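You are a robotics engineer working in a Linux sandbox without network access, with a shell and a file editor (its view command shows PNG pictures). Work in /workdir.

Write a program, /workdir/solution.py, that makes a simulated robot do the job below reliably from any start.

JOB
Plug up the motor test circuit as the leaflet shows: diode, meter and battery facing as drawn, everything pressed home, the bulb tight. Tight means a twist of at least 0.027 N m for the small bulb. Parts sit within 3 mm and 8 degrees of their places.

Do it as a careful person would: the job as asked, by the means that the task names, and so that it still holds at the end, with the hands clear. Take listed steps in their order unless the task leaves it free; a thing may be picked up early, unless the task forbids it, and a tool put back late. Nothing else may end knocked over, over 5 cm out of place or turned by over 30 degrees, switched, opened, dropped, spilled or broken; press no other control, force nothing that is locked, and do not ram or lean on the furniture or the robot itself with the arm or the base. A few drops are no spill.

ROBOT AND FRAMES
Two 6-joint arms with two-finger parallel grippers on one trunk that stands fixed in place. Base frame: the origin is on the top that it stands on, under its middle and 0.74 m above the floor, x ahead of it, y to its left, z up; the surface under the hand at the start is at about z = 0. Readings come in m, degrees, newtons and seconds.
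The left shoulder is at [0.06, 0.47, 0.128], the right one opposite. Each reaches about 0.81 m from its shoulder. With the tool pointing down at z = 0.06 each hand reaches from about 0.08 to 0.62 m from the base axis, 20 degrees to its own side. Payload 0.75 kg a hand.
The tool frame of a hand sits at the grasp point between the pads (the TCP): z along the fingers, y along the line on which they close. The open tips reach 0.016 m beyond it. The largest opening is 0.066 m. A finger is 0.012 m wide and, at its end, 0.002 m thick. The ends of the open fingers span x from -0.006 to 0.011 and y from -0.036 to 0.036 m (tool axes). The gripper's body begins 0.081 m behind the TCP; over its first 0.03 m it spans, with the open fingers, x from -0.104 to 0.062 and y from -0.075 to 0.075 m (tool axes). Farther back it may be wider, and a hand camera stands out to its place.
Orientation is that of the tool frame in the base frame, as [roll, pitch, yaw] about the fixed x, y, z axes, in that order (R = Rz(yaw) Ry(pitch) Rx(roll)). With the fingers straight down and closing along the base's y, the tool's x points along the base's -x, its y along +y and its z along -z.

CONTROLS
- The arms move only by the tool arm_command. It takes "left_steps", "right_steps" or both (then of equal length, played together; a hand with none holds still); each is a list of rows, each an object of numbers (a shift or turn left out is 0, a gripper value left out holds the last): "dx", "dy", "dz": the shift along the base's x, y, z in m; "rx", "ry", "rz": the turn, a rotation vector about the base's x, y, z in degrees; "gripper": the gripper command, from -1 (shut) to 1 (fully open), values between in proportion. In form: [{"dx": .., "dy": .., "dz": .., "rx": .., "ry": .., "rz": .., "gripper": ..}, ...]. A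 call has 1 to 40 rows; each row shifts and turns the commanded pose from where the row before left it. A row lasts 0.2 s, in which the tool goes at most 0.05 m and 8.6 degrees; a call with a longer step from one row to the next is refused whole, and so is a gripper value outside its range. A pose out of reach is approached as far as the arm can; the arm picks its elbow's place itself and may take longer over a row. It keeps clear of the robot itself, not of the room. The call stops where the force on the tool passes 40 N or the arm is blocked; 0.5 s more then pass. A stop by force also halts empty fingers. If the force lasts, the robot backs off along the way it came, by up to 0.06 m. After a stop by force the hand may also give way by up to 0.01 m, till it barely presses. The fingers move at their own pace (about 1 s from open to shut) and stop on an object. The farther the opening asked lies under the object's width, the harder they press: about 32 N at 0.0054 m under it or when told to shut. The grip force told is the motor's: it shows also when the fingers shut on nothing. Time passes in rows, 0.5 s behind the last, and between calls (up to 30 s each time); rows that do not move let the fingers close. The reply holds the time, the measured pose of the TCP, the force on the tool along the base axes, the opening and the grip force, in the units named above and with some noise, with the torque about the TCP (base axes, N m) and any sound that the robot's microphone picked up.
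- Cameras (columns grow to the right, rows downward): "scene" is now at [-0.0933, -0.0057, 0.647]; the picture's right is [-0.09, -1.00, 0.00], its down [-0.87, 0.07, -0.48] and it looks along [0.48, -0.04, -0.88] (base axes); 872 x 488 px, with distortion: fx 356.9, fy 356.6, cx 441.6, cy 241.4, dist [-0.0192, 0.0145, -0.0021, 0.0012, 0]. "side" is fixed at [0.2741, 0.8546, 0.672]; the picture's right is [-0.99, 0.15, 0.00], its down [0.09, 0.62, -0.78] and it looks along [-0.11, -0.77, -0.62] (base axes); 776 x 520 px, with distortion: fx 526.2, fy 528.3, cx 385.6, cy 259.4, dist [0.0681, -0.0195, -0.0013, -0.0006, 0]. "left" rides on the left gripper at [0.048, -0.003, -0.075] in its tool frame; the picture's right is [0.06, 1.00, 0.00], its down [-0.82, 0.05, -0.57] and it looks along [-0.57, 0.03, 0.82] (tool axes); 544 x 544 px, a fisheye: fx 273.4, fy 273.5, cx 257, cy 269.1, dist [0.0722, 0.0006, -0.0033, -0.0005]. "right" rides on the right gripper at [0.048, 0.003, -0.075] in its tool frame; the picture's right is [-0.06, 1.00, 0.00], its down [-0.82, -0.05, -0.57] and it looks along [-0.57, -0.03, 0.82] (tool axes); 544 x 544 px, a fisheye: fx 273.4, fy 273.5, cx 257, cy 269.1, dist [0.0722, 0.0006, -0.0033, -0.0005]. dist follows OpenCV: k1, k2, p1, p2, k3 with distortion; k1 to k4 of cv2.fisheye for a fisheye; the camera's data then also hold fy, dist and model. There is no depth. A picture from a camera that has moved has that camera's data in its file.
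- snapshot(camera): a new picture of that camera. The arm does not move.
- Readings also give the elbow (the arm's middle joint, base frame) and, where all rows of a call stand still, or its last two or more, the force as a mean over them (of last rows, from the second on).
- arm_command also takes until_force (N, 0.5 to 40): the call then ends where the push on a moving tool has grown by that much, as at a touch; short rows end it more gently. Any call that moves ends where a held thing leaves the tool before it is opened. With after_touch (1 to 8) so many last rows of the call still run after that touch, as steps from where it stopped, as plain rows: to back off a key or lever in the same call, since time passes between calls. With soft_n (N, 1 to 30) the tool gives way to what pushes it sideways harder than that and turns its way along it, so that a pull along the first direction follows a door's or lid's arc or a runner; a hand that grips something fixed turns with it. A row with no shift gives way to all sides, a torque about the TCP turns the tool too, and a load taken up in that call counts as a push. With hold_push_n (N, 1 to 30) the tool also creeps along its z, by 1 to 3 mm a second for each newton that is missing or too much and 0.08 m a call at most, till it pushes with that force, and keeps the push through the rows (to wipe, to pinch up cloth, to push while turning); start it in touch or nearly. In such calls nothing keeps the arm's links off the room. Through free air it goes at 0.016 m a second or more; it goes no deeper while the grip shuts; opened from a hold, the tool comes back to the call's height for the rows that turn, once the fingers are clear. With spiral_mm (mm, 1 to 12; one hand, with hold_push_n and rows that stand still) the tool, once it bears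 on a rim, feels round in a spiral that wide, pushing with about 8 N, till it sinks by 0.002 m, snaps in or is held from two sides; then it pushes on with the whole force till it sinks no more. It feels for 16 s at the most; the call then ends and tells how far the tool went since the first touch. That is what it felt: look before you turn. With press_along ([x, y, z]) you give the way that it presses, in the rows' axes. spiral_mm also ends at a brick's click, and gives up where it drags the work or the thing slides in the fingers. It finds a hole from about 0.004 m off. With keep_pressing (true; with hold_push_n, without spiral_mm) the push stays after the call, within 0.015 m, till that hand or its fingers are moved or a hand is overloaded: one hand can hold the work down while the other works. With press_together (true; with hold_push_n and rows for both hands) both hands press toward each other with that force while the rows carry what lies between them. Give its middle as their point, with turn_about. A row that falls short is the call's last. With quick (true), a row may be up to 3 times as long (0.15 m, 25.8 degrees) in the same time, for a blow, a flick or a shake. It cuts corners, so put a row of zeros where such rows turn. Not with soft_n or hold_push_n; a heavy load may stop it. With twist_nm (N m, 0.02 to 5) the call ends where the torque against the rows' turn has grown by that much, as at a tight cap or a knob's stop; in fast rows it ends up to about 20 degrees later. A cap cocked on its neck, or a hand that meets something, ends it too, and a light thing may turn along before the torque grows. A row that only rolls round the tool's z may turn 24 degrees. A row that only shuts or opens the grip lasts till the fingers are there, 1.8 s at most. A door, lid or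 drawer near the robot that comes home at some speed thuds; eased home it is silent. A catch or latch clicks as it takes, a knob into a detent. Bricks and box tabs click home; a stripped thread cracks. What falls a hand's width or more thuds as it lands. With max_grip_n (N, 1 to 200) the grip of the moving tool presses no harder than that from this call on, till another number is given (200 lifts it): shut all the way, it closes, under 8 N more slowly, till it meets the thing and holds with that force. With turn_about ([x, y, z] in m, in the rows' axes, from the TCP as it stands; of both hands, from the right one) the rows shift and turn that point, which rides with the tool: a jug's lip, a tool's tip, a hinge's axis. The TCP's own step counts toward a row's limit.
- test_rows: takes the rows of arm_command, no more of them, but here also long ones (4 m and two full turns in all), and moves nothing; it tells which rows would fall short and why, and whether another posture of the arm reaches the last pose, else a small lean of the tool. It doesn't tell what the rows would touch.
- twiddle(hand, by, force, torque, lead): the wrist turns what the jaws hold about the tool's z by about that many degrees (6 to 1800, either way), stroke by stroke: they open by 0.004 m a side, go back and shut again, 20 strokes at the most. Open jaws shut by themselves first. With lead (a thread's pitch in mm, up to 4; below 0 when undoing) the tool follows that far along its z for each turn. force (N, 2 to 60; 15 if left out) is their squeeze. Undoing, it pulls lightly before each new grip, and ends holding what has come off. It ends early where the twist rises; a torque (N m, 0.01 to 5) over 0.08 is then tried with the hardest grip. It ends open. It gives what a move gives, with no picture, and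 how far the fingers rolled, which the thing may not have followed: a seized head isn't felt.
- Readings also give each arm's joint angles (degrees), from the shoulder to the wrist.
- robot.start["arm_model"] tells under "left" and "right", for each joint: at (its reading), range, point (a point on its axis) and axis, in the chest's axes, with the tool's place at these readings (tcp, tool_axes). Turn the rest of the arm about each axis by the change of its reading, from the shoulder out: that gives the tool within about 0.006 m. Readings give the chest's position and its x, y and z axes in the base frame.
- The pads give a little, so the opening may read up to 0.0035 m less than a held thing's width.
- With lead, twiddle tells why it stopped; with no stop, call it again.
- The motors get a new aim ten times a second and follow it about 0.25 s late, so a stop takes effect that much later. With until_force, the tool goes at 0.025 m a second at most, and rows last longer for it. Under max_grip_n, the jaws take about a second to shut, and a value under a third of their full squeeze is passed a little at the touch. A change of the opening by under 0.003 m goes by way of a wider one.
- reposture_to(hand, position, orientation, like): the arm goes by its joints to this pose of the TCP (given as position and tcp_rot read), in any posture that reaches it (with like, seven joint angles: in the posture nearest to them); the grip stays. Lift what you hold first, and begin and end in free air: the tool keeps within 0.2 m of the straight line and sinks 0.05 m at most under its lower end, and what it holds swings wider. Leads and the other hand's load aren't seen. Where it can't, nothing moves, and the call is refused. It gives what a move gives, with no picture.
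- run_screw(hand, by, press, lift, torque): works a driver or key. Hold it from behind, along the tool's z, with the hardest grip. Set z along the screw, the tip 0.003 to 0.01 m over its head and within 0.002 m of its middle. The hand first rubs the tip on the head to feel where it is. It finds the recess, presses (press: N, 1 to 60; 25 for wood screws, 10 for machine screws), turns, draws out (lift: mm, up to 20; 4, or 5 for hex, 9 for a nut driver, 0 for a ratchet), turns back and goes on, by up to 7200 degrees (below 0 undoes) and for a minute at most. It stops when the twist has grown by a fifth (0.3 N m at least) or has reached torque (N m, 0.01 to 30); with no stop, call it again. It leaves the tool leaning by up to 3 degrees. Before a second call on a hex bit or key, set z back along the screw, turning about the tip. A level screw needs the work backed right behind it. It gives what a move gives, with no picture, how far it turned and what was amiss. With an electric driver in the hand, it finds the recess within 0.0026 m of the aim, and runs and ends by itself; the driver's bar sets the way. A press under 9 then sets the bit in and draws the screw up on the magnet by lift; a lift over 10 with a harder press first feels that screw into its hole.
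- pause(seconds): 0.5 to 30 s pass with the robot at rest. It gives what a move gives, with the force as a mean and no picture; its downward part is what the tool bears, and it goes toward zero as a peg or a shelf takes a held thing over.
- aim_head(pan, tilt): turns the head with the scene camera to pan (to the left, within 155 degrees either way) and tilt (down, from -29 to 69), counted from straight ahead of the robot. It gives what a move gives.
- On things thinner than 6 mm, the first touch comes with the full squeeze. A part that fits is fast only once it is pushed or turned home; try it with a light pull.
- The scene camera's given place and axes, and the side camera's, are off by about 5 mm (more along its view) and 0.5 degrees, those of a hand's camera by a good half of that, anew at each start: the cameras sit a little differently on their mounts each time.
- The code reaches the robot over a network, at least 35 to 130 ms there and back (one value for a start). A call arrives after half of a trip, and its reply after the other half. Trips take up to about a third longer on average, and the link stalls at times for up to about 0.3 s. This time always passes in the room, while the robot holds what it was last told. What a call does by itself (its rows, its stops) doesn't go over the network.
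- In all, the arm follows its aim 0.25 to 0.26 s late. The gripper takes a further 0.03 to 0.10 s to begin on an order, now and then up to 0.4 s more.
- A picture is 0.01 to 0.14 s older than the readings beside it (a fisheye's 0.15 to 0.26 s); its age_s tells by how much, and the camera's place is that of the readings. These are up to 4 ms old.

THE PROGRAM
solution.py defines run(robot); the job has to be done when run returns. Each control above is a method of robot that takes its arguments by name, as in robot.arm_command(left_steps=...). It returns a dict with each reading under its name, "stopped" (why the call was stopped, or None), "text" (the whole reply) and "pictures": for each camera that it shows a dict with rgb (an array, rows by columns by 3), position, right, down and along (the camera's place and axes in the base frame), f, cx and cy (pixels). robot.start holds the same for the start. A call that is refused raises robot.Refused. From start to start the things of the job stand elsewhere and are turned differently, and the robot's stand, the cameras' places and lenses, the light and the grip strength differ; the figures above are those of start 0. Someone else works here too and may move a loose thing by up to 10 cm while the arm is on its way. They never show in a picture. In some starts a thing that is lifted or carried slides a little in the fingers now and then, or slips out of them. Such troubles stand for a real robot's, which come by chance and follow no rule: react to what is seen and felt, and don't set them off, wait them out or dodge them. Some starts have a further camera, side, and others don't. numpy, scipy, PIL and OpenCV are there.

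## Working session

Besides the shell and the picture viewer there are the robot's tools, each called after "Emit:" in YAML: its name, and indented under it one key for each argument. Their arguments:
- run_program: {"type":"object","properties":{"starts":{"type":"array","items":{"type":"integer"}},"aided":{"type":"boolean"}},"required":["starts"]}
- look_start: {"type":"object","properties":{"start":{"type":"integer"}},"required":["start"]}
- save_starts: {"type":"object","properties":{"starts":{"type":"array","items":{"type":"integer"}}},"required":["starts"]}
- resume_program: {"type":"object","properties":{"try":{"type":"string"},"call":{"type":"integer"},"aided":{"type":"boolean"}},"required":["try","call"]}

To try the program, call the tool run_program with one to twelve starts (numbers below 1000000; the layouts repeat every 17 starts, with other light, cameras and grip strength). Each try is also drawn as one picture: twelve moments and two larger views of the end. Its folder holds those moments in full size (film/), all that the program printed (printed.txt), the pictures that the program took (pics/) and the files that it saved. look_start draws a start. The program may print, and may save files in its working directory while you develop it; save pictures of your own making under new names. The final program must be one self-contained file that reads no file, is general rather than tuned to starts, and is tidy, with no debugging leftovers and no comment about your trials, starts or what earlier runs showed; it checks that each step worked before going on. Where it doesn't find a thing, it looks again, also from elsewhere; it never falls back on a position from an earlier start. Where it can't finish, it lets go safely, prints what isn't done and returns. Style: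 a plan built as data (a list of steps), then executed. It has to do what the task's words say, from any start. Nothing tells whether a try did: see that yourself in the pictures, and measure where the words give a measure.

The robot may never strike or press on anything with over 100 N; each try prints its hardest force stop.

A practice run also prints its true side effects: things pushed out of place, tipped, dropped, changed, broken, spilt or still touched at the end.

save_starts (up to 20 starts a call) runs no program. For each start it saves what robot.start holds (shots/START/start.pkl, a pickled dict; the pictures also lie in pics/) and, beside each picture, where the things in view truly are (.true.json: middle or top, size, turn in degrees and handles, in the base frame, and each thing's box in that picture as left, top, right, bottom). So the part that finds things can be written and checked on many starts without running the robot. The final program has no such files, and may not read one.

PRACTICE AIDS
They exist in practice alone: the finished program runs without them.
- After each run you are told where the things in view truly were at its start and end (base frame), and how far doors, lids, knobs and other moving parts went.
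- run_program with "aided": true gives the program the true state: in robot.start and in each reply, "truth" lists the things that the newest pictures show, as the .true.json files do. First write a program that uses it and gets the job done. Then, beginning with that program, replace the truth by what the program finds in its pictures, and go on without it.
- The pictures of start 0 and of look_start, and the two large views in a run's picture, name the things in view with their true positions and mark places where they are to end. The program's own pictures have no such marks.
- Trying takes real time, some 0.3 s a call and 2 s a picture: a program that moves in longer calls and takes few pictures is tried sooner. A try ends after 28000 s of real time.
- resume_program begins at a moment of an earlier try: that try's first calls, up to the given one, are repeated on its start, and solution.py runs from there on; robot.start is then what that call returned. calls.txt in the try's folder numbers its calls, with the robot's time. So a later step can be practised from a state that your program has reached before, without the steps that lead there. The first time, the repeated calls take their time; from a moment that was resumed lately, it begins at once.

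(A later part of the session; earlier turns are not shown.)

Emit:
run_program:
  starts: [0,1,2,3,4,5]
  aided: true

```text
start 0: the program ran to its end; ended at 122 s after 114 calls; force stops 0; side effects: none; picture: runs/006_start0/film.png
truly, at the start (base frame, m): link plug middle [0.12, 0.292, 0.007], turned -149.0 degrees; current meter middle [0.223, 0.389, 0.015], turned 9.0 degrees; bulb holder middle [0.441, 0.416, 0.01], turned -153.0 degrees; link plug middle [0.426, 0.18, 0.019], turned -147.0 degrees; fuse plug middle [0.164, 0.273, 0.018], turned 84.0 degrees; battery plug middle [0.379, 0.271, 0.029], turned -12.0 degrees; diode plug middle [0.465, -0.458, 0.018], turned 93.0 degrees; link plug middle [0.189, -0.125, 0.019], turned 131.0 degrees; resistor plug middle [0.152, -0.266, 0.01], turned -154.0 degrees; motor plug middle [0.394, -0.251, 0.028], turned 22.0 degrees; link plug middle [0.205, -0.353, 0.019], turned -14.0 degrees; speed control middle [0.512, -0.376, 0.015], turned -127.0 degrees; small bulb middle [0.219, -0.01, 0.026], turned -97.0 degrees; control knob middle [0.131, 0.142, 0.008], turned -17.0 degrees; test propeller middle [0.224, -0.27, 0.027], turned -90.0 degrees; motor test board middle [0.34, 0.0, 0.024], turned -90.0 degrees
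truly, at the end (base frame, m): link plug middle [0.12, 0.292, 0.007], turned -149.0 degrees; current meter middle [0.223, 0.389, 0.015], turned 9.0 degrees; bulb holder middle [0.441, 0.416, 0.01], turned -153.0 degrees; link plug middle [0.426, 0.18, 0.019], turned -147.0 degrees; fuse plug middle [0.164, 0.273, 0.018], turned 84.0 degrees; battery plug middle [0.379, 0.271, 0.029], turned -12.0 degrees; diode plug middle [0.465, -0.458, 0.018], turned 93.0 degrees; link plug middle [0.189, -0.125, 0.019], turned 131.0 degrees; resistor plug middle [0.152, -0.266, 0.01], turned -154.0 degrees; motor plug middle [0.394, -0.251, 0.028], turned 22.0 degrees; link plug middle [0.205, -0.353, 0.019], turned -14.0 degrees; speed control middle [0.512, -0.376, 0.015], turned -127.0 degrees; small bulb middle [0.219, -0.01, 0.026], turned -97.0 degrees; control knob middle [0.131, 0.142, 0.008], turned -17.0 degrees; test propeller middle [0.224, -0.27, 0.027], turned -90.0 degrees; blue club t-shirt middle [0.62, -0.411, 0.037], its own corners (two of the hem, then the upper outer ends) [[0.632, -0.48, 0.002], [0.602, -0.435, 0.002], [0.61, -0.302, 0.001], [0.683, -0.426, 0.005]], the middle of its top edge [0.629, -0.37, 0.052], 17% lying open
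2 right at [ 0.2173 -0.0127  0.072 ] err [ -1.7  -2.7 -14. ] [-2.7  2.  -0.1] F [4.0, 11.7, -3.3] [0.12, 0.01, -0.03] 0.066 0.0 
88.7 right at [ 0.1858 -0.1259  0.0734] err [-3.2 -0.9 -5.6] [-2.3  1.8  0.4] F [5.2, 13.4, -1.4] [-0.28, 0.18, 0.01] 0.066 0.1 
91.0 right at [ 0.1934 -0.1099  0.0934] err [-2.6 -3.6 -0.6] [-0.   1.1  0.5] F [-3.2, -8.5, -4.4] [0.34, -0.05, -0.02] 0.066 0.1 
92.4 right at [ 0.1581 -0.2474  0.0879] err [-2.1  0.4  2.9] [-0.3  1.2  0.3] F [3.8, 11.5, 0.2] [-0.31, 0.18, -0.07] 0.066 0.1 
94.7 right at [ 0.1502 -0.2683  0.0721] err [-1.8 -2.3  2.1] [-1.6  1.8 -0.4] F [5.5, 9.5, -0.6] [-0.2, 0.18, -0.07] 0.066 0.2 
96.0 right at [ 0.2202 -0.2717  0.0911] err [-3.8 -1.7  4.1] [-0.2  1.4  0.3] F [-7.0, -7.0, -2.6] [0.13, -0.19, 0.04] 0.066 0.0 
98.3 right at [ 0.2338 -0.2584  0.1059] err [-2.9 -3.9  3.9] [0.7 0.4 0.3] F [-6.5, -9.1, -3.7] [0.28, -0.14, 0.02] 0.066 0.0 
99.6 right at [ 0.2219 -0.3399  0.0988] err [1.3 0.5 4.8] [0.5 0.7 0.1] F [8.9, 8.3, -0.8] [0.16, -0.24, -0.02] 0.066 0.0 
101.9 right at [ 0.2047 -0.3537  0.0829] err [-0.3 -0.7  3.9] [-0.5  1.9 -0.4] F [7.7, 5.7, 0.5] [-0.08, 0.24, -0.05] 0.066 0.1 
103.6 right at [ 0.3898 -0.2534  0.0911] err [-4.2 -2.4  3.1] [-0.1  1.7  0.5] F [-11.6, -6.2, -1.3] [0.16, -0.11, 0.03] 0.066 0.1 
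105.9 right at [ 0.4063 -0.244   0.1042] err [-4.4 -4.   1.2] [0.7 0.6 0.4] F [-9.0, -5.6, -1.1] [-0.14, 0.2, 0.04] 0.066 0.1 
107.5 right at [ 0.527  -0.3732  0.0913] err [-4.6 -1.3  1.3] [0.9 0.3 0.3] F [-18.6, -2.9, -2.3] [0.04, -0.31, 0.05] 0.066 0.0 
109.8 right at [ 0.5103 -0.3767  0.0653] err [-1.7 -0.7 -9.7] [ 0.4  2.7 -0. ] F [14.8, 3.2, 0.5] [-0.15, 0.31, -0.02] 0.066 0.0 
111.3 right at [ 0.4622 -0.4574  0.0703] err [-2.8  0.6 -7.7] [0.9 2.9 0. ] F [16.5, 1.0, -1.4] [-0.06, 0.34, -0.04] 0.066 0.0 
113.6 right at [ 0.4803 -0.4583  0.0918] err [-4.7 -0.9 -1.2] [0.8 0.2 0.1] F [-11.5, -0.3, -1.8] [0.07, -0.14, 0.02] 0.066 0.1 
114.9 right at [ 0.4855 -0.4578  0.1852] err [  0.5  -0.4 -14.8] [ 0.8  1.8 -0. ] F [-0.5, -0.2, -7.8] [0.12, -0.21, 0.01] 0.066 0.1 
117.0 right at [ 0.4397 -0.1094  0.143 ] err [-0.3  0.6  3. ] [ 0.3 -0.2  0.3] F [0.3, 0.1, 5.3] [-0.17, 0.13, -0.22] 0.066 0.1 
119.5 right at [ 0.3382 -0.1115  0.1997] err [-1.8 -1.5 -0.3] [ 0.1 -0.5  0. ] F [-11.5, -12.6, -7.5] [0.21, -0.26, -0.02] 0.066 0.0 
121.9 right at [ 0.2749 -0.522   0.3034] err [ 4.9 -2.   3.4] [ 1.  -0.  -0.1] F [9.9, -1.6, 5.9] [-0.17, -0.27, -0.06] 0.066 0.0 
wall 1798028038.3445156 226.0104923248291

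start 1: the program ran to its end; ended at 118 s after 114 calls; force stops 0; side effects: none; picture: runs/006_start1/film.png
truly, at the start (base frame, m): link plug middle [0.14, 0.347, 0.007], turned 3.0 degrees; current meter middle [0.332, 0.339, 0.019], turned 132.0 degrees; bulb holder middle [0.224, 0.361, 0.01], turned 49.0 degrees; link plug middle [0.234, 0.144, 0.019], turned 59.0 degrees; fuse plug middle [0.208, 0.195, 0.022], turned -72.0 degrees; battery plug middle [0.407, 0.341, 0.022], turned -96.0 degrees; diode plug middle [0.39, -0.467, 0.018], turned 18.0 degrees; link plug middle [0.23, -0.448, 0.018], turned -14.0 degrees; resistor plug middle [0.213, -0.223, 0.022], turned -177.0 degrees; motor plug middle [0.275, -0.345, 0.028], turned -18.0 degrees; link plug middle [0.128, -0.183, 0.019], turned 51.0 degrees; speed control middle [0.458, -0.418, 0.02], turned -106.0 degrees; small bulb middle [0.401, 0.237, 0.026], turned 48.0 degrees; control knob middle [0.148, 0.163, 0.02], turned 121.0 degrees; test propeller middle [0.174, -0.32, 0.027], turned -90.0 degrees; motor test board middle [0.29, -0.05, 0.024], turned -90.0 degrees
truly, at the end (base frame, m): link plug middle [0.14, 0.347, 0.007], turned 3.0 degrees; current meter middle [0.332, 0.339, 0.019], turned 132.0 degrees; bulb holder middle [0.224, 0.361, 0.01], turned 49.0 degrees; link plug middle [0.234, 0.144, 0.019], turned 59.0 degrees; fuse plug middle [0.208, 0.195, 0.022], turned -72.0 degrees; battery plug middle [0.407, 0.341, 0.022], turned -96.0 degrees; diode plug middle [0.39, -0.467, 0.018], turned 18.0 degrees; link plug middle [0.23, -0.448, 0.018], turned -14.0 degrees; resistor plug middle [0.213, -0.223, 0.022], turned -177.0 degrees; motor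 plug middle [0.275, -0.345, 0.028], turned -18.0 degrees; link plug middle [0.128, -0.183, 0.019], turned 51.0 degrees; speed control middle [0.458, -0.418, 0.02], turned -106.0 degrees; small bulb middle [0.401, 0.237, 0.026], turned 48.0 degrees; control knob middle [0.148, 0.163, 0.02], turned 121.0 degrees; test propeller middle [0.174, -0.32, 0.027], turned -90.0 degrees; blue club t-shirt middle [0.57, -0.462, 0.037], its own corners (two of the hem, then the upper outer ends) [[0.583, -0.529, 0.002], [0.552, -0.485, 0.002], [0.561, -0.352, 0.001], [0.634, -0.476, 0.005]], the middle of its top edge [0.577, -0.425, 0.056], 17% lying open
0.0 
82.8 right at [ 0.1872 -0.236   0.1736] err [-2.8 -6.   3.6] [ 0.1 -0.1 -0.1] F [-4.2, -9.2, -3.7] [-0.26, 0.19, 0.01] 0.066 0.0 
85.1 right at [ 0.1322 -0.1658  0.1024] err [-0.4 -2.3  8.4] [ 0.6  0.7 -0.6] F [0.9, 0.6, 5.7] [-0.29, 0.02, -0.01] 0.066 0.0 
87.3 right at [ 0.1272 -0.1856  0.0805] err [-0.8 -2.6  1.5] [-2.   1.3 -0.4] F [1.8, 9.8, 0.1] [-0.3, 0.01, 0.01] 0.066 0.1 
88.8 right at [ 0.2101 -0.2246  0.0821] err [-2.9 -1.6  0.1] [-1.5  2.   0.2] F [2.8, 5.6, -4.8] [0.29, -0.26, 0.03] 0.066 0.0 
91.0 right at [ 0.2205 -0.2113  0.0998] err [-3.  -5.3  2.8] [ 0.3  0.9 -0.1] F [-3.3, -7.1, -4.0] [0.15, 0.04, -0.03] 0.066 0.1 
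92.5 right at [ 0.1852 -0.3047  0.1051] err [-0.9 -0.6  3.1] [ 0.3  0.9 -0.1] F [7.1, 7.7, 1.7] [0.03, 0.08, 0.0] 0.066 0.0 
94.7 right at [ 0.1726 -0.3217  0.0919] err [-1.4 -1.7  4.9] [-1.1  1.7 -0.7] F [7.9, 7.7, 2.5] [-0.2, 0.28, -0.07] 0.066 0.0 
96.2 right at [ 0.2692 -0.3486  0.0923] err [-5.8 -3.6  4.3] [-0.3  1.9  0.3] F [-9.5, -3.7, -1.1] [-0.08, 0.23, 0.04] 0.066 0.1 
98.4 right at [ 0.2881 -0.3385  0.1073] err [-4.2 -3.6  4.3] [ 1.1  0.4 -0.1] F [-8.0, -6.3, -3.9] [0.21, -0.25, 0.02] 0.066 0.1 
100.1 right at [ 0.4722 -0.4165  0.0986] err [-5.6 -1.1  3.6] [1.1 0.  0.3] F [-14.3, -1.2, -3.2] [0.0, -0.32, 0.03] 0.066 0.1 
102.3 right at [ 0.4561 -0.42    0.0778] err [-1.9 -2.  -2.2] [ 0.6  2.6 -0.5] F [11.6, 1.2, 0.7] [-0.04, 0.31, -0.03] 0.066 0.0 
104.0 right at [ 0.2299 -0.4515  0.0832] err [-0.1 -3.5  5.2] [ 0.7  2.1 -0.2] F [9.5, 2.1, 1.6] [-0.06, 0.33, -0.01] 0.066 0.0 
106.2 right at [ 0.2453 -0.4474  0.0977] err [-4.5 -2.   4.7] [ 0.9 -0.1 -0.2] F [-8.3, -2.1, -5.0] [0.13, -0.31, 0.01] 0.066 0.0 
107.7 right at [ 0.4046 -0.4657  0.0977] err [-5.4  1.1  4.7] [1.  0.3 0.2] F [-11.1, 1.4, -3.0] [-0.02, -0.26, 0.01] 0.066 0.0 
110.0 right at [ 0.3884 -0.4684  0.0796] err [-1.6 -1.4  1.6] [ 1.   2.3 -0.6] F [10.0, -0.7, 1.0] [0.05, 0.15, -0.08] 0.066 0.0 
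111.2 right at [ 0.3885 -0.4685  0.1933] err [-1.5 -1.5 -6.7] [ 0.9  3.2 -0.3] F [0.1, -0.7, -6.5] [0.07, -0.19, 0.03] 0.066 0.1 
113.8 right at [ 0.3886 -0.1632  0.1474] err [-1.4 -3.2  7.4] [ 0.4 -0.2  0.2] F [1.0, 2.2, 5.7] [-0.2, 0.06, -0.19] 0.066 0.2 
116.2 right at [ 0.2889 -0.1619  0.1947] err [-1.1 -1.9 -5.3] [-0.5  0.4  0. ] F [-3.3, -3.4, -7.5] [0.17, -0.24, -0.03] 0.066 0.1 
118.4 right at [ 0.2731 -0.5211  0.3026] err [ 3.1 -1.1  2.6] [ 1.3  0.3 -0. ] F [9.8, -0.4, 7.7] [-0.13, -0.13, -0.08] 0.066 0.0 
wall 1798028068.5055728 201.25906085968018

start 2: the program ran to its end; ended at 126 s after 114 calls; force stops 0; side effects: none; picture: runs/006_start2/film.png
truly, at the start (base frame, m): link plug middle [0.267, 0.306, 0.019], turned -9.0 degrees; current meter middle [0.392, 0.331, 0.019], turned -141.0 degrees; bulb holder middle [0.327, 0.112, 0.032], turned 2.0 degrees; link plug middle [0.172, 0.372, 0.007], turned 29.0 degrees; fuse plug middle [0.307, 0.369, 0.018], turned 149.0 degrees; battery plug middle [0.077, 0.189, 0.015], turned -142.0 degrees; diode plug middle [0.282, -0.447, 0.018], turned 88.0 degrees; link plug middle [0.094, -0.299, 0.007], turned -152.0 degrees; resistor plug middle [0.224, -0.238, 0.022], turned 63.0 degrees; motor plug middle [0.075, -0.241, 0.016], turned -16.0 degrees; link plug middle [0.442, -0.282, 0.014], turned -177.0 degrees; speed control middle [0.275, -0.345, 0.027], turned 108.0 degrees; small bulb middle [0.426, 0.141, 0.026], turned 132.0 degrees; control knob middle [0.415, 0.048, 0.02], turned -38.0 degrees; test propeller middle [0.174, -0.32, 0.027], turned -90.0 degrees; motor test board middle [0.29, -0.05, 0.024], turned -90.0 degrees
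truly, at the end (base frame, m): link plug middle [0.267, 0.306, 0.019], turned -9.0 degrees; current meter middle [0.392, 0.331, 0.019], turned -141.0 degrees; bulb holder middle [0.327, 0.112, 0.032], turned 2.0 degrees; link plug middle [0.172, 0.372, 0.007], turned 29.0 degrees; fuse plug middle [0.307, 0.369, 0.018], turned 149.0 degrees; battery plug middle [0.077, 0.189, 0.015], turned -142.0 degrees; diode plug middle [0.282, -0.447, 0.018], turned 88.0 degrees; link plug middle [0.094, -0.299, 0.007], turned -152.0 degrees; resistor plug middle [0.224, -0.238, 0.022], turned 63.0 degrees; motor plug middle [0.075, -0.241, 0.016], turned -16.0 degrees; link plug middle [0.442, -0.282, 0.014], turned -177.0 degrees; speed control middle [0.275, -0.345, 0.027], turned 108.0 degrees; small bulb middle [0.426, 0.141, 0.026], turned 132.0 degrees; control knob middle [0.415, 0.048, 0.02], turned -38.0 degrees; test propeller middle [0.174, -0.32, 0.027], turned -90.0 degrees; blue club t-shirt middle [0.57, -0.462, 0.037], its own corners (two of the hem, then the upper outer ends) [[0.583, -0.529, 0.002], [0.552, -0.485, 0.002], [0.561, -0.352, 0.001], [0.634, -0.476, 0.005]], the middle of its top edge [0.577, -0.425, 0.056], 17% lying open
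.0 
88.0 right at [ 0.1878 -0.2371  0.1724] err [-2.2 -7.1  2.4] [ 0.2 -0.1 -0.2] F [-4.7, -9.4, -4.8] [-0.21, 0.22, 0.03] 0.066 0.1 
90.4 right at [ 0.0764 -0.2212  0.1017] err [ 0.1 -0.2 10.7] [ 1.1  0.9 -0.3] F [-0.1, 2.2, 6.5] [-0.32, 0.05, 0.0] 0.066 0.0 
92.8 right at [ 0.0751 -0.2426  0.0807] err [ 0.1 -1.6  4.7] [-1.9  1.3 -0.6] F [1.7, 11.1, 0.6] [-0.3, 0.11, -0.05] 0.066 0.2 
94.1 right at [ 0.0933 -0.2991  0.0723] err [-0.7 -0.1  5.3] [-1.5  1.3 -0. ] F [1.5, 11.7, -0.2] [-0.11, -0.07, 0.02] 0.066 0.0 
96.6 right at [ 0.0966 -0.2843  0.0871] err [-1.3 -4.9  5.1] [0.4 1.  0. ] F [-2.7, -9.8, -5.4] [0.31, -0.04, 0.0] 0.066 0.0 
98.1 right at [ 0.233  -0.2233  0.1001] err [-2.5 -1.6  3.1] [0.9 0.9 0.3] F [-8.0, -9.1, -3.7] [0.25, -0.18, 0.0] 0.066 0.1 
100.5 right at [ 0.2228 -0.2394  0.0828] err [-1.2 -1.4  0.8] [-1.5  2.3 -0.1] F [6.2, 9.8, -0.6] [-0.14, 0.11, 0.02] 0.066 0.1 
102.1 right at [ 0.1735 -0.3212  0.0923] err [-0.5 -1.2  5.3] [-0.7  1.8 -0.2] F [5.7, 10.0, 0.1] [0.09, -0.15, 0.02] 0.066 0.1 
104.4 right at [ 0.1835 -0.3077  0.1076] err [-2.6 -3.6  5.6] [ 0.7  0.6 -0.2] F [-6.3, -5.9, -3.6] [0.1, -0.15, 0.01] 0.066 0.2 
106.0 right at [ 0.287  -0.338   0.1083] err [-5.3 -3.1  6.3] [ 1.   0.5 -0.1] F [-10.1, -5.2, -2.0] [-0.04, 0.13, -0.03] 0.066 0.0 
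108.3 right at [ 0.2749 -0.3457  0.0921] err [-0.1 -0.7  5.1] [-0.   2.1 -0.3] F [8.9, 4.9, 1.9] [-0.1, 0.15, 0.0] 0.066 0.1 
110.5 right at [ 0.4352 -0.2842  0.0771] err [-6.8 -2.2  3.1] [-1.1  1.5 -0.2] F [-13.2, -6.6, -1.8] [0.18, -0.22, -0.08] 0.066 0.0 
112.9 right at [ 0.4358 -0.2658  0.0895] err [-4.5 -3.7  0.5] [ 0.1  2.  -0.1] F [-8.1, -5.1, -1.4] [0.07, 0.08, 0.01] 0.066 0.1 
115.2 right at [ 0.302  -0.445   0.0968] err [ 0.1 -0.1  3.8] [0.8 0.7 0.3] F [12.8, 3.0, 0.8] [-0.06, 0.27, 0.0] 0.066 0.1 
117.6 right at [ 0.2811 -0.4479  0.0819] err [-0.9 -0.9  3.9] [ 0.7  2.2 -0.4] F [11.9, 0.2, 0.6] [0.06, 0.33, 0.0] 0.066 0.1 
119.0 right at [ 0.2783 -0.4473  0.1979] err [-3.7 -0.3 -2.1] [ 0.6  2.7 -0.3] F [0.7, -0.9, -7.2] [0.09, -0.16, 0.0] 0.066 0.0 
121.6 right at [ 0.3854 -0.1642  0.1425] err [-4.6 -4.2  2.5] [-0.1 -0.   0.3] F [-6.3, -11.2, -0.6] [-0.15, 0.1, -0.23] 0.066 0.0 
124.2 right at [ 0.2893 -0.1618  0.1908] err [-0.7 -1.8 -9.2] [-0.9  0.6  0. ] F [-1.9, -1.4, -8.3] [0.19, -0.26, -0.07] 0.066 0.2 
126.4 right at [ 0.2728 -0.5231  0.3026] err [ 2.8 -3.1  2.6] [ 1.3  0.1 -0.1] F [10.8, -2.2, 7.4] [-0.12, -0.25, -0.07] 0.066 0.1 
wall 1798028036.562738 203.39475965499878

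start 3: the program ran to its end; ended at 117 s after 114 calls; force stops 0; side effects: none; picture: runs/006_start3/film.png
truly, at the start (base frame, m): link plug middle [0.182, 0.171, 0.019], turned 179.0 degrees; current meter middle [0.302, 0.274, 0.027], turned -11.0 degrees; bulb holder middle [0.279, 0.185, 0.022], turned 158.0 degrees; link plug middle [0.42, 0.399, 0.018], turned 175.0 degrees; fuse plug middle [0.154, 0.291, 0.018], turned -73.0 degrees; battery plug middle [0.396, 0.216, 0.027], turned -83.0 degrees; diode plug middle [0.392, -0.43, 0.01], turned -171.0 degrees; link plug middle [0.311, -0.29, 0.019], turned -39.0 degrees; resistor plug middle [0.151, -0.242, 0.01], turned -132.0 degrees; motor plug middle [0.254, -0.358, 0.026], turned 180.0 degrees; link plug middle [0.435, -0.386, 0.013], turned -93.0 degrees; speed control middle [0.461, -0.359, 0.035], turned 178.0 degrees; small bulb middle [0.198, 0.347, 0.026], turned -101.0 degrees; control knob middle [0.249, 0.389, 0.011], turned 5.0 degrees; test propeller middle [0.224, -0.27, 0.027], turned -90.0 degrees; motor test board middle [0.34, 0.0, 0.024], turned -90.0 degrees
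truly, at the end (base frame, m): link plug middle [0.182, 0.171, 0.019], turned 179.0 degrees; current meter middle [0.302, 0.274, 0.027], turned -11.0 degrees; bulb holder middle [0.279, 0.185, 0.022], turned 158.0 degrees; link plug middle [0.42, 0.399, 0.018], turned 175.0 degrees; fuse plug middle [0.154, 0.291, 0.018], turned -73.0 degrees; battery plug middle [0.396, 0.216, 0.027], turned -83.0 degrees; diode plug middle [0.392, -0.43, 0.01], turned -171.0 degrees; link plug middle [0.311, -0.29, 0.019], turned -39.0 degrees; resistor plug middle [0.151, -0.242, 0.01], turned -132.0 degrees; motor plug middle [0.254, -0.358, 0.026], turned 180.0 degrees; link plug middle [0.435, -0.386, 0.013], turned -93.0 degrees; speed control middle [0.461, -0.359, 0.035], turned 178.0 degrees; small bulb middle [0.198, 0.347, 0.026], turned -101.0 degrees; control knob middle [0.249, 0.389, 0.011], turned 5.0 degrees; test propeller middle [0.224, -0.27, 0.027], turned -90.0 degrees; blue club t-shirt middle [0.62, -0.412, 0.037], its own corners (two of the hem, then the upper outer ends) [[0.632, -0.479, 0.002], [0.602, -0.435, 0.002], [0.611, -0.302, 0.001], [0.684, -0.426, 0.005]], the middle of its top edge [0.627, -0.375, 0.056], 17% lying open
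1 -0.1844  0.1759] err [-2.9 -4.4  5.9] [ 0.3 -0.3 -0.1] F [-5.7, -10.8, -5.1] [-0.12, 0.18, 0.03] 0.0661 0.1 
84.3 right at [ 0.1577 -0.2255  0.089 ] err [-0.7 -2.1  4. ] [-0.3  1.3 -0.4] F [5.6, 10.1, 0.5] [-0.2, 0.14, -0.03] 0.0661 0.1 
86.5 right at [ 0.1495 -0.2441  0.074 ] err [-1.5 -2.1  4. ] [-2.1  2.  -0.6] F [6.0, 11.1, -1.0] [-0.22, 0.17, -0.05] 0.0661 0.0 
87.9 right at [ 0.2187 -0.275   0.0879] err [-5.3 -5.   0.9] [-1.3  2.2  0.2] F [-2.5, -1.7, -6.3] [0.28, -0.12, -0.08] 0.0661 0.1 
90.1 right at [ 0.2336 -0.2591  0.1082] err [-3.1 -4.6  6.2] [ 0.9  0.6 -0.1] F [-6.2, -8.5, -3.5] [0.24, -0.13, 0.01] 0.0661 0.1 
91.5 right at [ 0.3209 -0.2812  0.0995] err [-6.4 -2.9  5.5] [0.9 0.6 0.3] F [-9.9, -5.6, -1.4] [-0.12, 0.21, 0.05] 0.0661 0.1 
93.8 right at [ 0.3099 -0.2919  0.0829] err [-1.1 -1.9  3.9] [-0.4  2.2 -0.3] F [6.3, 4.3, 1.3] [-0.12, 0.23, -0.01] 0.0661 0.1 
95.2 right at [ 0.2537 -0.3585  0.0905] err [-0.3 -0.5  4.5] [-0.2  2.2  0.1] F [10.6, 6.6, -1.4] [0.01, -0.16, 0.02] 0.0661 0.1 
97.4 right at [ 0.2674 -0.3511  0.1069] err [-3.9 -3.1  5.9] [1.1 0.5 0. ] F [-6.8, -5.5, -1.8] [0.03, 0.03, -0.01] 0.0661 0.1 
99.0 right at [ 0.4772 -0.3545  0.1138] err [-3.1 -0.8  3.8] [0.9 0.2 0.2] F [-15.9, -4.2, -3.9] [0.05, -0.29, 0.02] 0.0661 0.1 
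101.2 right at [ 0.4592 -0.361   0.09  ] err [-1.8 -2.  -5. ] [ 0.2  3.2 -0.4] F [14.7, 3.8, 0.8] [-0.16, 0.19, -0.02] 0.0661 0.0 
102.4 right at [ 0.4329 -0.387   0.0701] err [-2.1 -1.  -2.9] [ 0.4  3.4 -0. ] F [14.4, 4.4, -1.3] [-0.12, 0.24, 0.03] 0.0661 0.0 
104.6 right at [ 0.4494 -0.3834  0.0876] err [-5.1 -1.8 -0.4] [1.  0.9 0.4] F [-7.9, -0.8, -3.8] [0.11, -0.2, 0.0] 0.0661 0.1 
105.8 right at [ 0.41   -0.428   0.0821] err [-1.9 -0.4 -2.9] [0.8 1.3 0.1] F [14.3, 1.5, -0.7] [0.0, 0.28, -0.01] 0.0661 0.0 
108.0 right at [ 0.3898 -0.4317  0.0689] err [-2.2 -1.7 -1.1] [ 0.7  3.2 -0.5] F [12.7, 0.7, -0.9] [-0.02, 0.25, -0.05] 0.0661 0.0 
109.2 right at [ 0.3909 -0.4315  0.1931] err [-1.1 -1.5 -6.9] [ 0.8  3.6 -0.2] F [0.4, -0.6, -6.1] [0.07, -0.16, 0.02] 0.0661 0.0 
111.8 right at [ 0.4373 -0.1161  0.1419] err [-2.7 -6.1  1.9] [-0.1  0.2  0.6] F [-7.3, -11.5, -0.6] [-0.16, 0.1, -0.23] 0.0661 0.1 
114.2 right at [ 0.337  -0.1119  0.2022] err [-3.  -1.9  2.2] [ 0.4 -0.3  0. ] F [-9.8, -12.4, -7.2] [0.18, -0.21, -0.03] 0.0661 0.0 
116.6 right at [ 0.275  -0.5222  0.3056] err [ 5.  -2.2  5.6] [ 1.3  0.2 -0. ] F [10.3, -0.6, 7.2] [-0.15, -0.22, -0.05] 0.0661 0.0 
wall 1798028036.1466067 187.78118920326233

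start 4: the program ran to its end; ended at 121 s after 114 calls; force stops 0; side effects: none; picture: runs/006_start4/film.png
truly, at the start (base frame, m): link plug middle [0.278, 0.238, 0.019], turned 100.0 degrees; current meter middle [0.089, 0.238, 0.019], turned 12.0 degrees; bulb holder middle [0.428, 0.266, 0.022], turned -111.0 degrees; link plug middle [0.155, -0.072, 0.019], turned -135.0 degrees; fuse plug middle [0.312, 0.288, 0.032], turned 74.0 degrees; battery plug middle [0.172, 0.068, 0.027], turned 69.0 degrees; diode plug middle [0.485, -0.37, 0.01], turned 69.0 degrees; link plug middle [0.364, -0.452, 0.007], turned -4.0 degrees; resistor plug middle [0.329, -0.228, 0.022], turned -156.0 degrees; motor plug middle [0.122, -0.249, 0.04], turned 76.0 degrees; link plug middle [0.417, -0.432, 0.018], turned -32.0 degrees; speed control middle [0.349, -0.372, 0.029], turned 80.0 degrees; small bulb middle [0.108, 0.193, 0.014], turned -101.0 degrees; control knob middle [0.435, 0.34, 0.008], turned 95.0 degrees; test propeller middle [0.174, -0.32, 0.027], turned -90.0 degrees; motor test board middle [0.29, -0.05, 0.024], turned -90.0 degrees
truly, at the end (base frame, m): link plug middle [0.278, 0.238, 0.019], turned 100.0 degrees; current meter middle [0.089, 0.238, 0.019], turned 12.0 degrees; bulb holder middle [0.428, 0.266, 0.022], turned -111.0 degrees; link plug middle [0.155, -0.072, 0.019], turned -135.0 degrees; fuse plug middle [0.312, 0.288, 0.032], turned 74.0 degrees; battery plug middle [0.172, 0.068, 0.027], turned 69.0 degrees; diode plug middle [0.485, -0.37, 0.01], turned 69.0 degrees; link plug middle [0.364, -0.452, 0.007], turned -4.0 degrees; resistor plug middle [0.329, -0.228, 0.022], turned -156.0 degrees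; motor plug middle [0.122, -0.249, 0.04], turned 76.0 degrees; link plug middle [0.417, -0.432, 0.018], turned -32.0 degrees; speed control middle [0.349, -0.372, 0.029], turned 80.0 degrees; small bulb middle [0.108, 0.193, 0.014], turned -101.0 degrees; control knob middle [0.435, 0.34, 0.008], turned 95.0 degrees; test propeller middle [0.174, -0.32, 0.027], turned -90.0 degrees; blue club t-shirt middle [0.57, -0.462, 0.037], its own corners (two of the hem, then the upper outer ends) [[0.582, -0.53, 0.002], [0.552, -0.485, 0.002], [0.56, -0.352, 0.001], [0.633, -0.476, 0.005]], the middle of its top edge [0.577, -0.425, 0.056], 17% lying open
548 -0.0741  0.0712] err [-0.2 -2.1 -7.8] [-2.5  1.4 -0.5] F [4.0, 13.6, -0.2] [-0.3, 0.12, -0.07] 0.0659 0.0 
87.6 right at [ 0.1224 -0.2478  0.1053] err [0.4 1.2 5.3] [-1.4  1.2 -0.1] F [1.0, 10.6, -1.1] [0.3, -0.12, 0.06] 0.0659 0.0 
89.9 right at [ 0.1273 -0.2331  0.1195] err [-0.1 -3.4  4.5] [ 0.6  0.6 -0.1] F [-1.3, -8.3, -4.3] [0.35, 0.0, 0.0] 0.0659 0.0 
91.3 right at [ 0.1879 -0.3062  0.106 ] err [ 1.8 -2.1  4. ] [0.2 0.7 0.1] F [5.1, 8.2, 1.2] [-0.32, 0.15, 0.03] 0.0659 0.1 
93.5 right at [ 0.1729 -0.3211  0.091 ] err [-1.1 -1.1  4. ] [-0.7  1.7 -0.4] F [4.7, 7.6, 0.7] [-0.29, 0.12, -0.01] 0.0659 0.0 
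95.2 right at [ 0.3253 -0.2331  0.0868] err [-3.7 -5.1  4.8] [-0.2  1.6 -0.2] F [-9.1, -6.9, -0.7] [-0.11, 0.03, -0.02] 0.0659 0.2 
97.5 right at [ 0.3411 -0.2186  0.0995] err [-2.8 -4.   2.5] [ 0.4  0.4 -0.2] F [-8.5, -8.2, -2.5] [0.26, -0.19, -0.02] 0.0659 0.1 
98.9 right at [ 0.3676 -0.3646  0.1014] err [-0.3  1.  -2.6] [ 0.4  1.  -0. ] F [9.9, 3.5, -0.8] [-0.06, -0.13, 0.01] 0.0659 0.1 
101.2 right at [ 0.3481 -0.3729  0.0875] err [-0.9 -0.9 -1.5] [ 0.2  2.5 -0.2] F [11.0, 4.1, -0.2] [-0.16, 0.31, -0.01] 0.0659 0.1 
103.3 right at [ 0.4804 -0.3707  0.0709] err [-4.6 -0.7  0.9] [-0.6  1.5 -0.5] F [-13.1, -2.3, -1.6] [0.14, -0.25, -0.04] 0.0659 0.0 
105.6 right at [ 0.481  -0.3531  0.0812] err [-2.3 -3.  -3.8] [ 0.1  2.  -0.2] F [-5.6, -2.3, -1.6] [-0.02, -0.16, 0.09] 0.0659 0.1 
107.8 right at [ 0.4358 -0.4305  0.0872] err [-1.1 -0.6 -5.8] [0.7 1.3 0.2] F [13.3, 2.4, -0.9] [0.08, 0.33, -0.01] 0.0659 0.0 
110.1 right at [ 0.4147 -0.4326  0.073 ] err [-2.3 -0.6 -5. ] [ 0.6  2.6 -0.5] F [11.9, 0.3, -1.7] [0.02, 0.23, -0.07] 0.0659 0.0 
111.3 right at [ 0.3592 -0.4536  0.0656] err [-4.8 -1.6 -1.4] [ 0.7  2.6 -0.2] F [12.2, 2.2, -1.1] [-0.11, 0.34, 0.01] 0.0659 0.1 
113.6 right at [ 0.3797 -0.452   0.0848] err [-4.3 -1.2  2.8] [ 0.7 -0.1 -0.2] F [-9.9, -0.9, -1.5] [0.05, -0.26, -0.03] 0.0659 0.1 
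114.8 right at [ 0.3823 -0.4502  0.1915] err [-1.7  0.6 -8.5] [ 0.6  1.4 -0.2] F [0.8, -0.8, -5.9] [0.07, -0.19, -0.01] 0.0659 0.0 
116.8 right at [ 0.3875 -0.162   0.1503] err [-2.5 -2.  10.3] [ 0.4 -0.6  0.1] F [1.2, -0.3, 5.8] [-0.19, 0.11, -0.23] 0.0659 0.0 
119.3 right at [ 0.2887 -0.1615  0.1923] err [-1.3 -1.5 -7.7] [-1.1  0.1 -0.1] F [-2.0, -3.2, -7.2] [0.18, -0.24, 0.01] 0.0659 0.0 
121.4 right at [ 0.2745 -0.5189  0.3018] err [4.5 1.1 1.8] [ 0.7 -0.1 -0.2] F [8.9, -1.5, 6.2] [-0.15, -0.3, -0.1] 0.0659 0.0 
wall 1798028068.5671897 191.87976026535034

start 5: the program ran to its end; ended at 120 s after 114 calls; force stops 0; side effects: none; picture: runs/006_start5/film.png
truly, at the start (base frame, m): link plug middle [0.276, 0.36, 0.019], turned 38.0 degrees; current meter middle [0.272, 0.419, 0.019], turned 65.0 degrees; bulb holder middle [0.416, 0.422, 0.01], turned -173.0 degrees; link plug middle [0.198, 0.031, 0.019], turned 160.0 degrees; fuse plug middle [0.126, 0.274, 0.01], turned -71.0 degrees; battery plug middle [0.227, 0.187, 0.027], turned 107.0 degrees; diode plug middle [0.465, -0.386, 0.018], turned -78.0 degrees; link plug middle [0.195, -0.184, 0.019], turned -105.0 degrees; resistor plug middle [0.371, -0.475, 0.01], turned 17.0 degrees; motor plug middle [0.298, -0.453, 0.016], turned -168.0 degrees; link plug middle [0.383, -0.423, 0.007], turned -100.0 degrees; speed control middle [0.34, -0.425, 0.02], turned -93.0 degrees; small bulb middle [0.209, 0.09, 0.026], turned 158.0 degrees; control knob middle [0.52, 0.246, 0.008], turned -34.0 degrees; test propeller middle [0.224, -0.27, 0.027], turned -90.0 degrees; motor test board middle [0.34, 0.0, 0.024], turned -90.0 degrees
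truly, at the end (base frame, m): link plug middle [0.276, 0.36, 0.019], turned 38.0 degrees; current meter middle [0.272, 0.419, 0.019], turned 65.0 degrees; bulb holder middle [0.416, 0.422, 0.01], turned -173.0 degrees; link plug middle [0.198, 0.031, 0.019], turned 160.0 degrees; fuse plug middle [0.126, 0.274, 0.01], turned -71.0 degrees; battery plug middle [0.227, 0.187, 0.027], turned 107.0 degrees; diode plug middle [0.465, -0.386, 0.018], turned -78.0 degrees; link plug middle [0.254, -0.187, 0.019], turned -104.0 degrees; resistor plug middle [0.371, -0.475, 0.01], turned 17.0 degrees; motor plug middle [0.298, -0.453, 0.016], turned -168.0 degrees; link plug middle [0.383, -0.423, 0.007], turned -100.0 degrees; speed control middle [0.34, -0.425, 0.02], turned -93.0 degrees; small bulb middle [0.209, 0.09, 0.026], turned 158.0 degrees; control knob middle [0.52, 0.246, 0.008], turned -34.0 degrees; test propeller middle [0.224, -0.27, 0.027], turned -90.0 degrees; blue club t-shirt middle [0.62, -0.412, 0.037], its own corners (two of the hem, then the upper outer ends) [[0.632, -0.48, 0.002], [0.602, -0.435, 0.002], [0.61, -0.302, 0.001], [0.683, -0.426, 0.005]], the middle of its top edge [0.627, -0.375, 0.056], 17% lying open
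4.5 right at [ 0.2373 -0.1861  0.1705] err [-2.7 -6.1  0.5] [-0.1 -0.2 -0. ] F [-5.2, -9.5, -3.2] [-0.3, 0.22, 0.06] 0.066 0.1 
86.6 right at [ 0.204  -0.167   0.0997] err [ 0.5 -1.1  5.7] [ 1.1  0.4 -0.4] F [-0.4, -2.1, 2.1] [0.24, -0.06, -0.07] 0.066 0.1 
88.8 right at [ 0.1947 -0.1857  0.0779] err [-0.3 -1.7 -1.1] [-1.4  1.6 -0.4] F [6.0, 11.1, 0.2] [-0.3, 0.19, -0.03] 0.066 0.0 
90.3 right at [ 0.2235 -0.2699  0.0875] err [-0.5  0.1  0.5] [-0.7  1.9 -0.1] F [5.8, 10.8, -2.1] [0.13, -0.19, 0.0] 0.066 0.0 
92.5 right at [ 0.2336 -0.2594  0.1037] err [-3.1 -4.9  1.7] [0.6 0.6 0.1] F [-4.6, -6.6, -5.1] [0.27, -0.17, 0.03] 0.066 0.1 
94.3 right at [ 0.4835 -0.3862  0.0965] err [-1.1 -4.3  3.5] [0.7 0.1 0.1] F [-15.6, -2.3, -3.6] [-0.01, -0.38, -0.06] 0.066 0.0 
96.6 right at [ 0.4633 -0.3879  0.0702] err [-1.7 -1.9 -7.8] [ 0.6  2.9 -0.2] F [14.7, 3.4, 0.4] [-0.12, 0.3, -0.01] 0.066 0.0 
98.0 right at [ 0.3424 -0.4261  0.0798] err [ 2.4 -1.1 -0.2] [0.6 2.3 0.2] F [12.5, 2.7, 0.6] [-0.1, 0.36, 0.01] 0.066 0.2 
100.3 right at [ 0.3542 -0.4238  0.0939] err [-5.5 -2.  -1.1] [0.8 0.8 0.5] F [-4.2, -1.0, -5.1] [-0.02, -0.06, 0.06] 0.066 0.0 
101.5 right at [ 0.3959 -0.4206  0.0848] err [-6.9 -0.5  2.8] [0.7 0.1 0.3] F [-12.4, -1.9, -0.4] [-0.11, 0.37, 0.06] 0.066 0.1 
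103.8 right at [ 0.3814 -0.4237  0.0682] err [-1.6 -0.7  1.2] [ 0.7  2.  -0.2] F [7.4, 1.3, -1.2] [-0.01, -0.09, -0.04] 0.066 0.1 
105.2 right at [ 0.2966 -0.4518  0.079 ] err [-1.4  1.2  3. ] [ 1.   1.7 -0.1] F [12.1, 1.7, -1.7] [-0.04, -0.36, 0.01] 0.066 0.1 
107.5 right at [ 0.3123 -0.4528  0.0942] err [-5.6 -1.2  3.2] [ 0.8 -0.2  0.2] F [-10.9, -0.9, -4.0] [-0.05, -0.3, 0.04] 0.066 0.0 
108.7 right at [ 0.3845 -0.4732  0.0878] err [-6.5  2.1  2.8] [ 0.7 -0.2  0.4] F [-12.0, 0.4, -2.8] [0.04, -0.36, -0.03] 0.066 0.1 
110.9 right at [ 0.3687 -0.4754  0.0709] err [-2.3 -0.4  0.9] [ 1.2  1.6 -0.1] F [9.2, 0.3, 2.1] [0.09, 0.39, -0.04] 0.066 0.1 
112.2 right at [ 0.3701 -0.4755  0.1922] err [-0.9 -0.5 -7.8] [1.2 2.6 0.3] F [-0.4, 1.4, -7.6] [0.04, -0.22, 0.01] 0.066 0.0 
114.8 right at [ 0.4367 -0.1159  0.1388] err [-3.3 -5.9 -1.2] [-0.5 -0.1  0.3] F [-8.3, -11.9, -0.3] [-0.21, 0.14, -0.29] 0.066 0.1 
117.2 right at [ 0.3373 -0.1131  0.2001] err [-2.7 -3.1  0.1] [-0.1 -0.5  0.1] F [-8.4, -10.2, -5.3] [-0.01, -0.1, -0.05] 0.066 0.0 
119.6 right at [ 0.2772 -0.5206  0.3037] err [ 7.2 -0.6  3.7] [0.9 0.  0. ] F [10.6, -1.4, 7.9] [-0.11, -0.34, -0.07] 0.066 0.1 
wall 1798028036.7720516 196.33801460266113
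```

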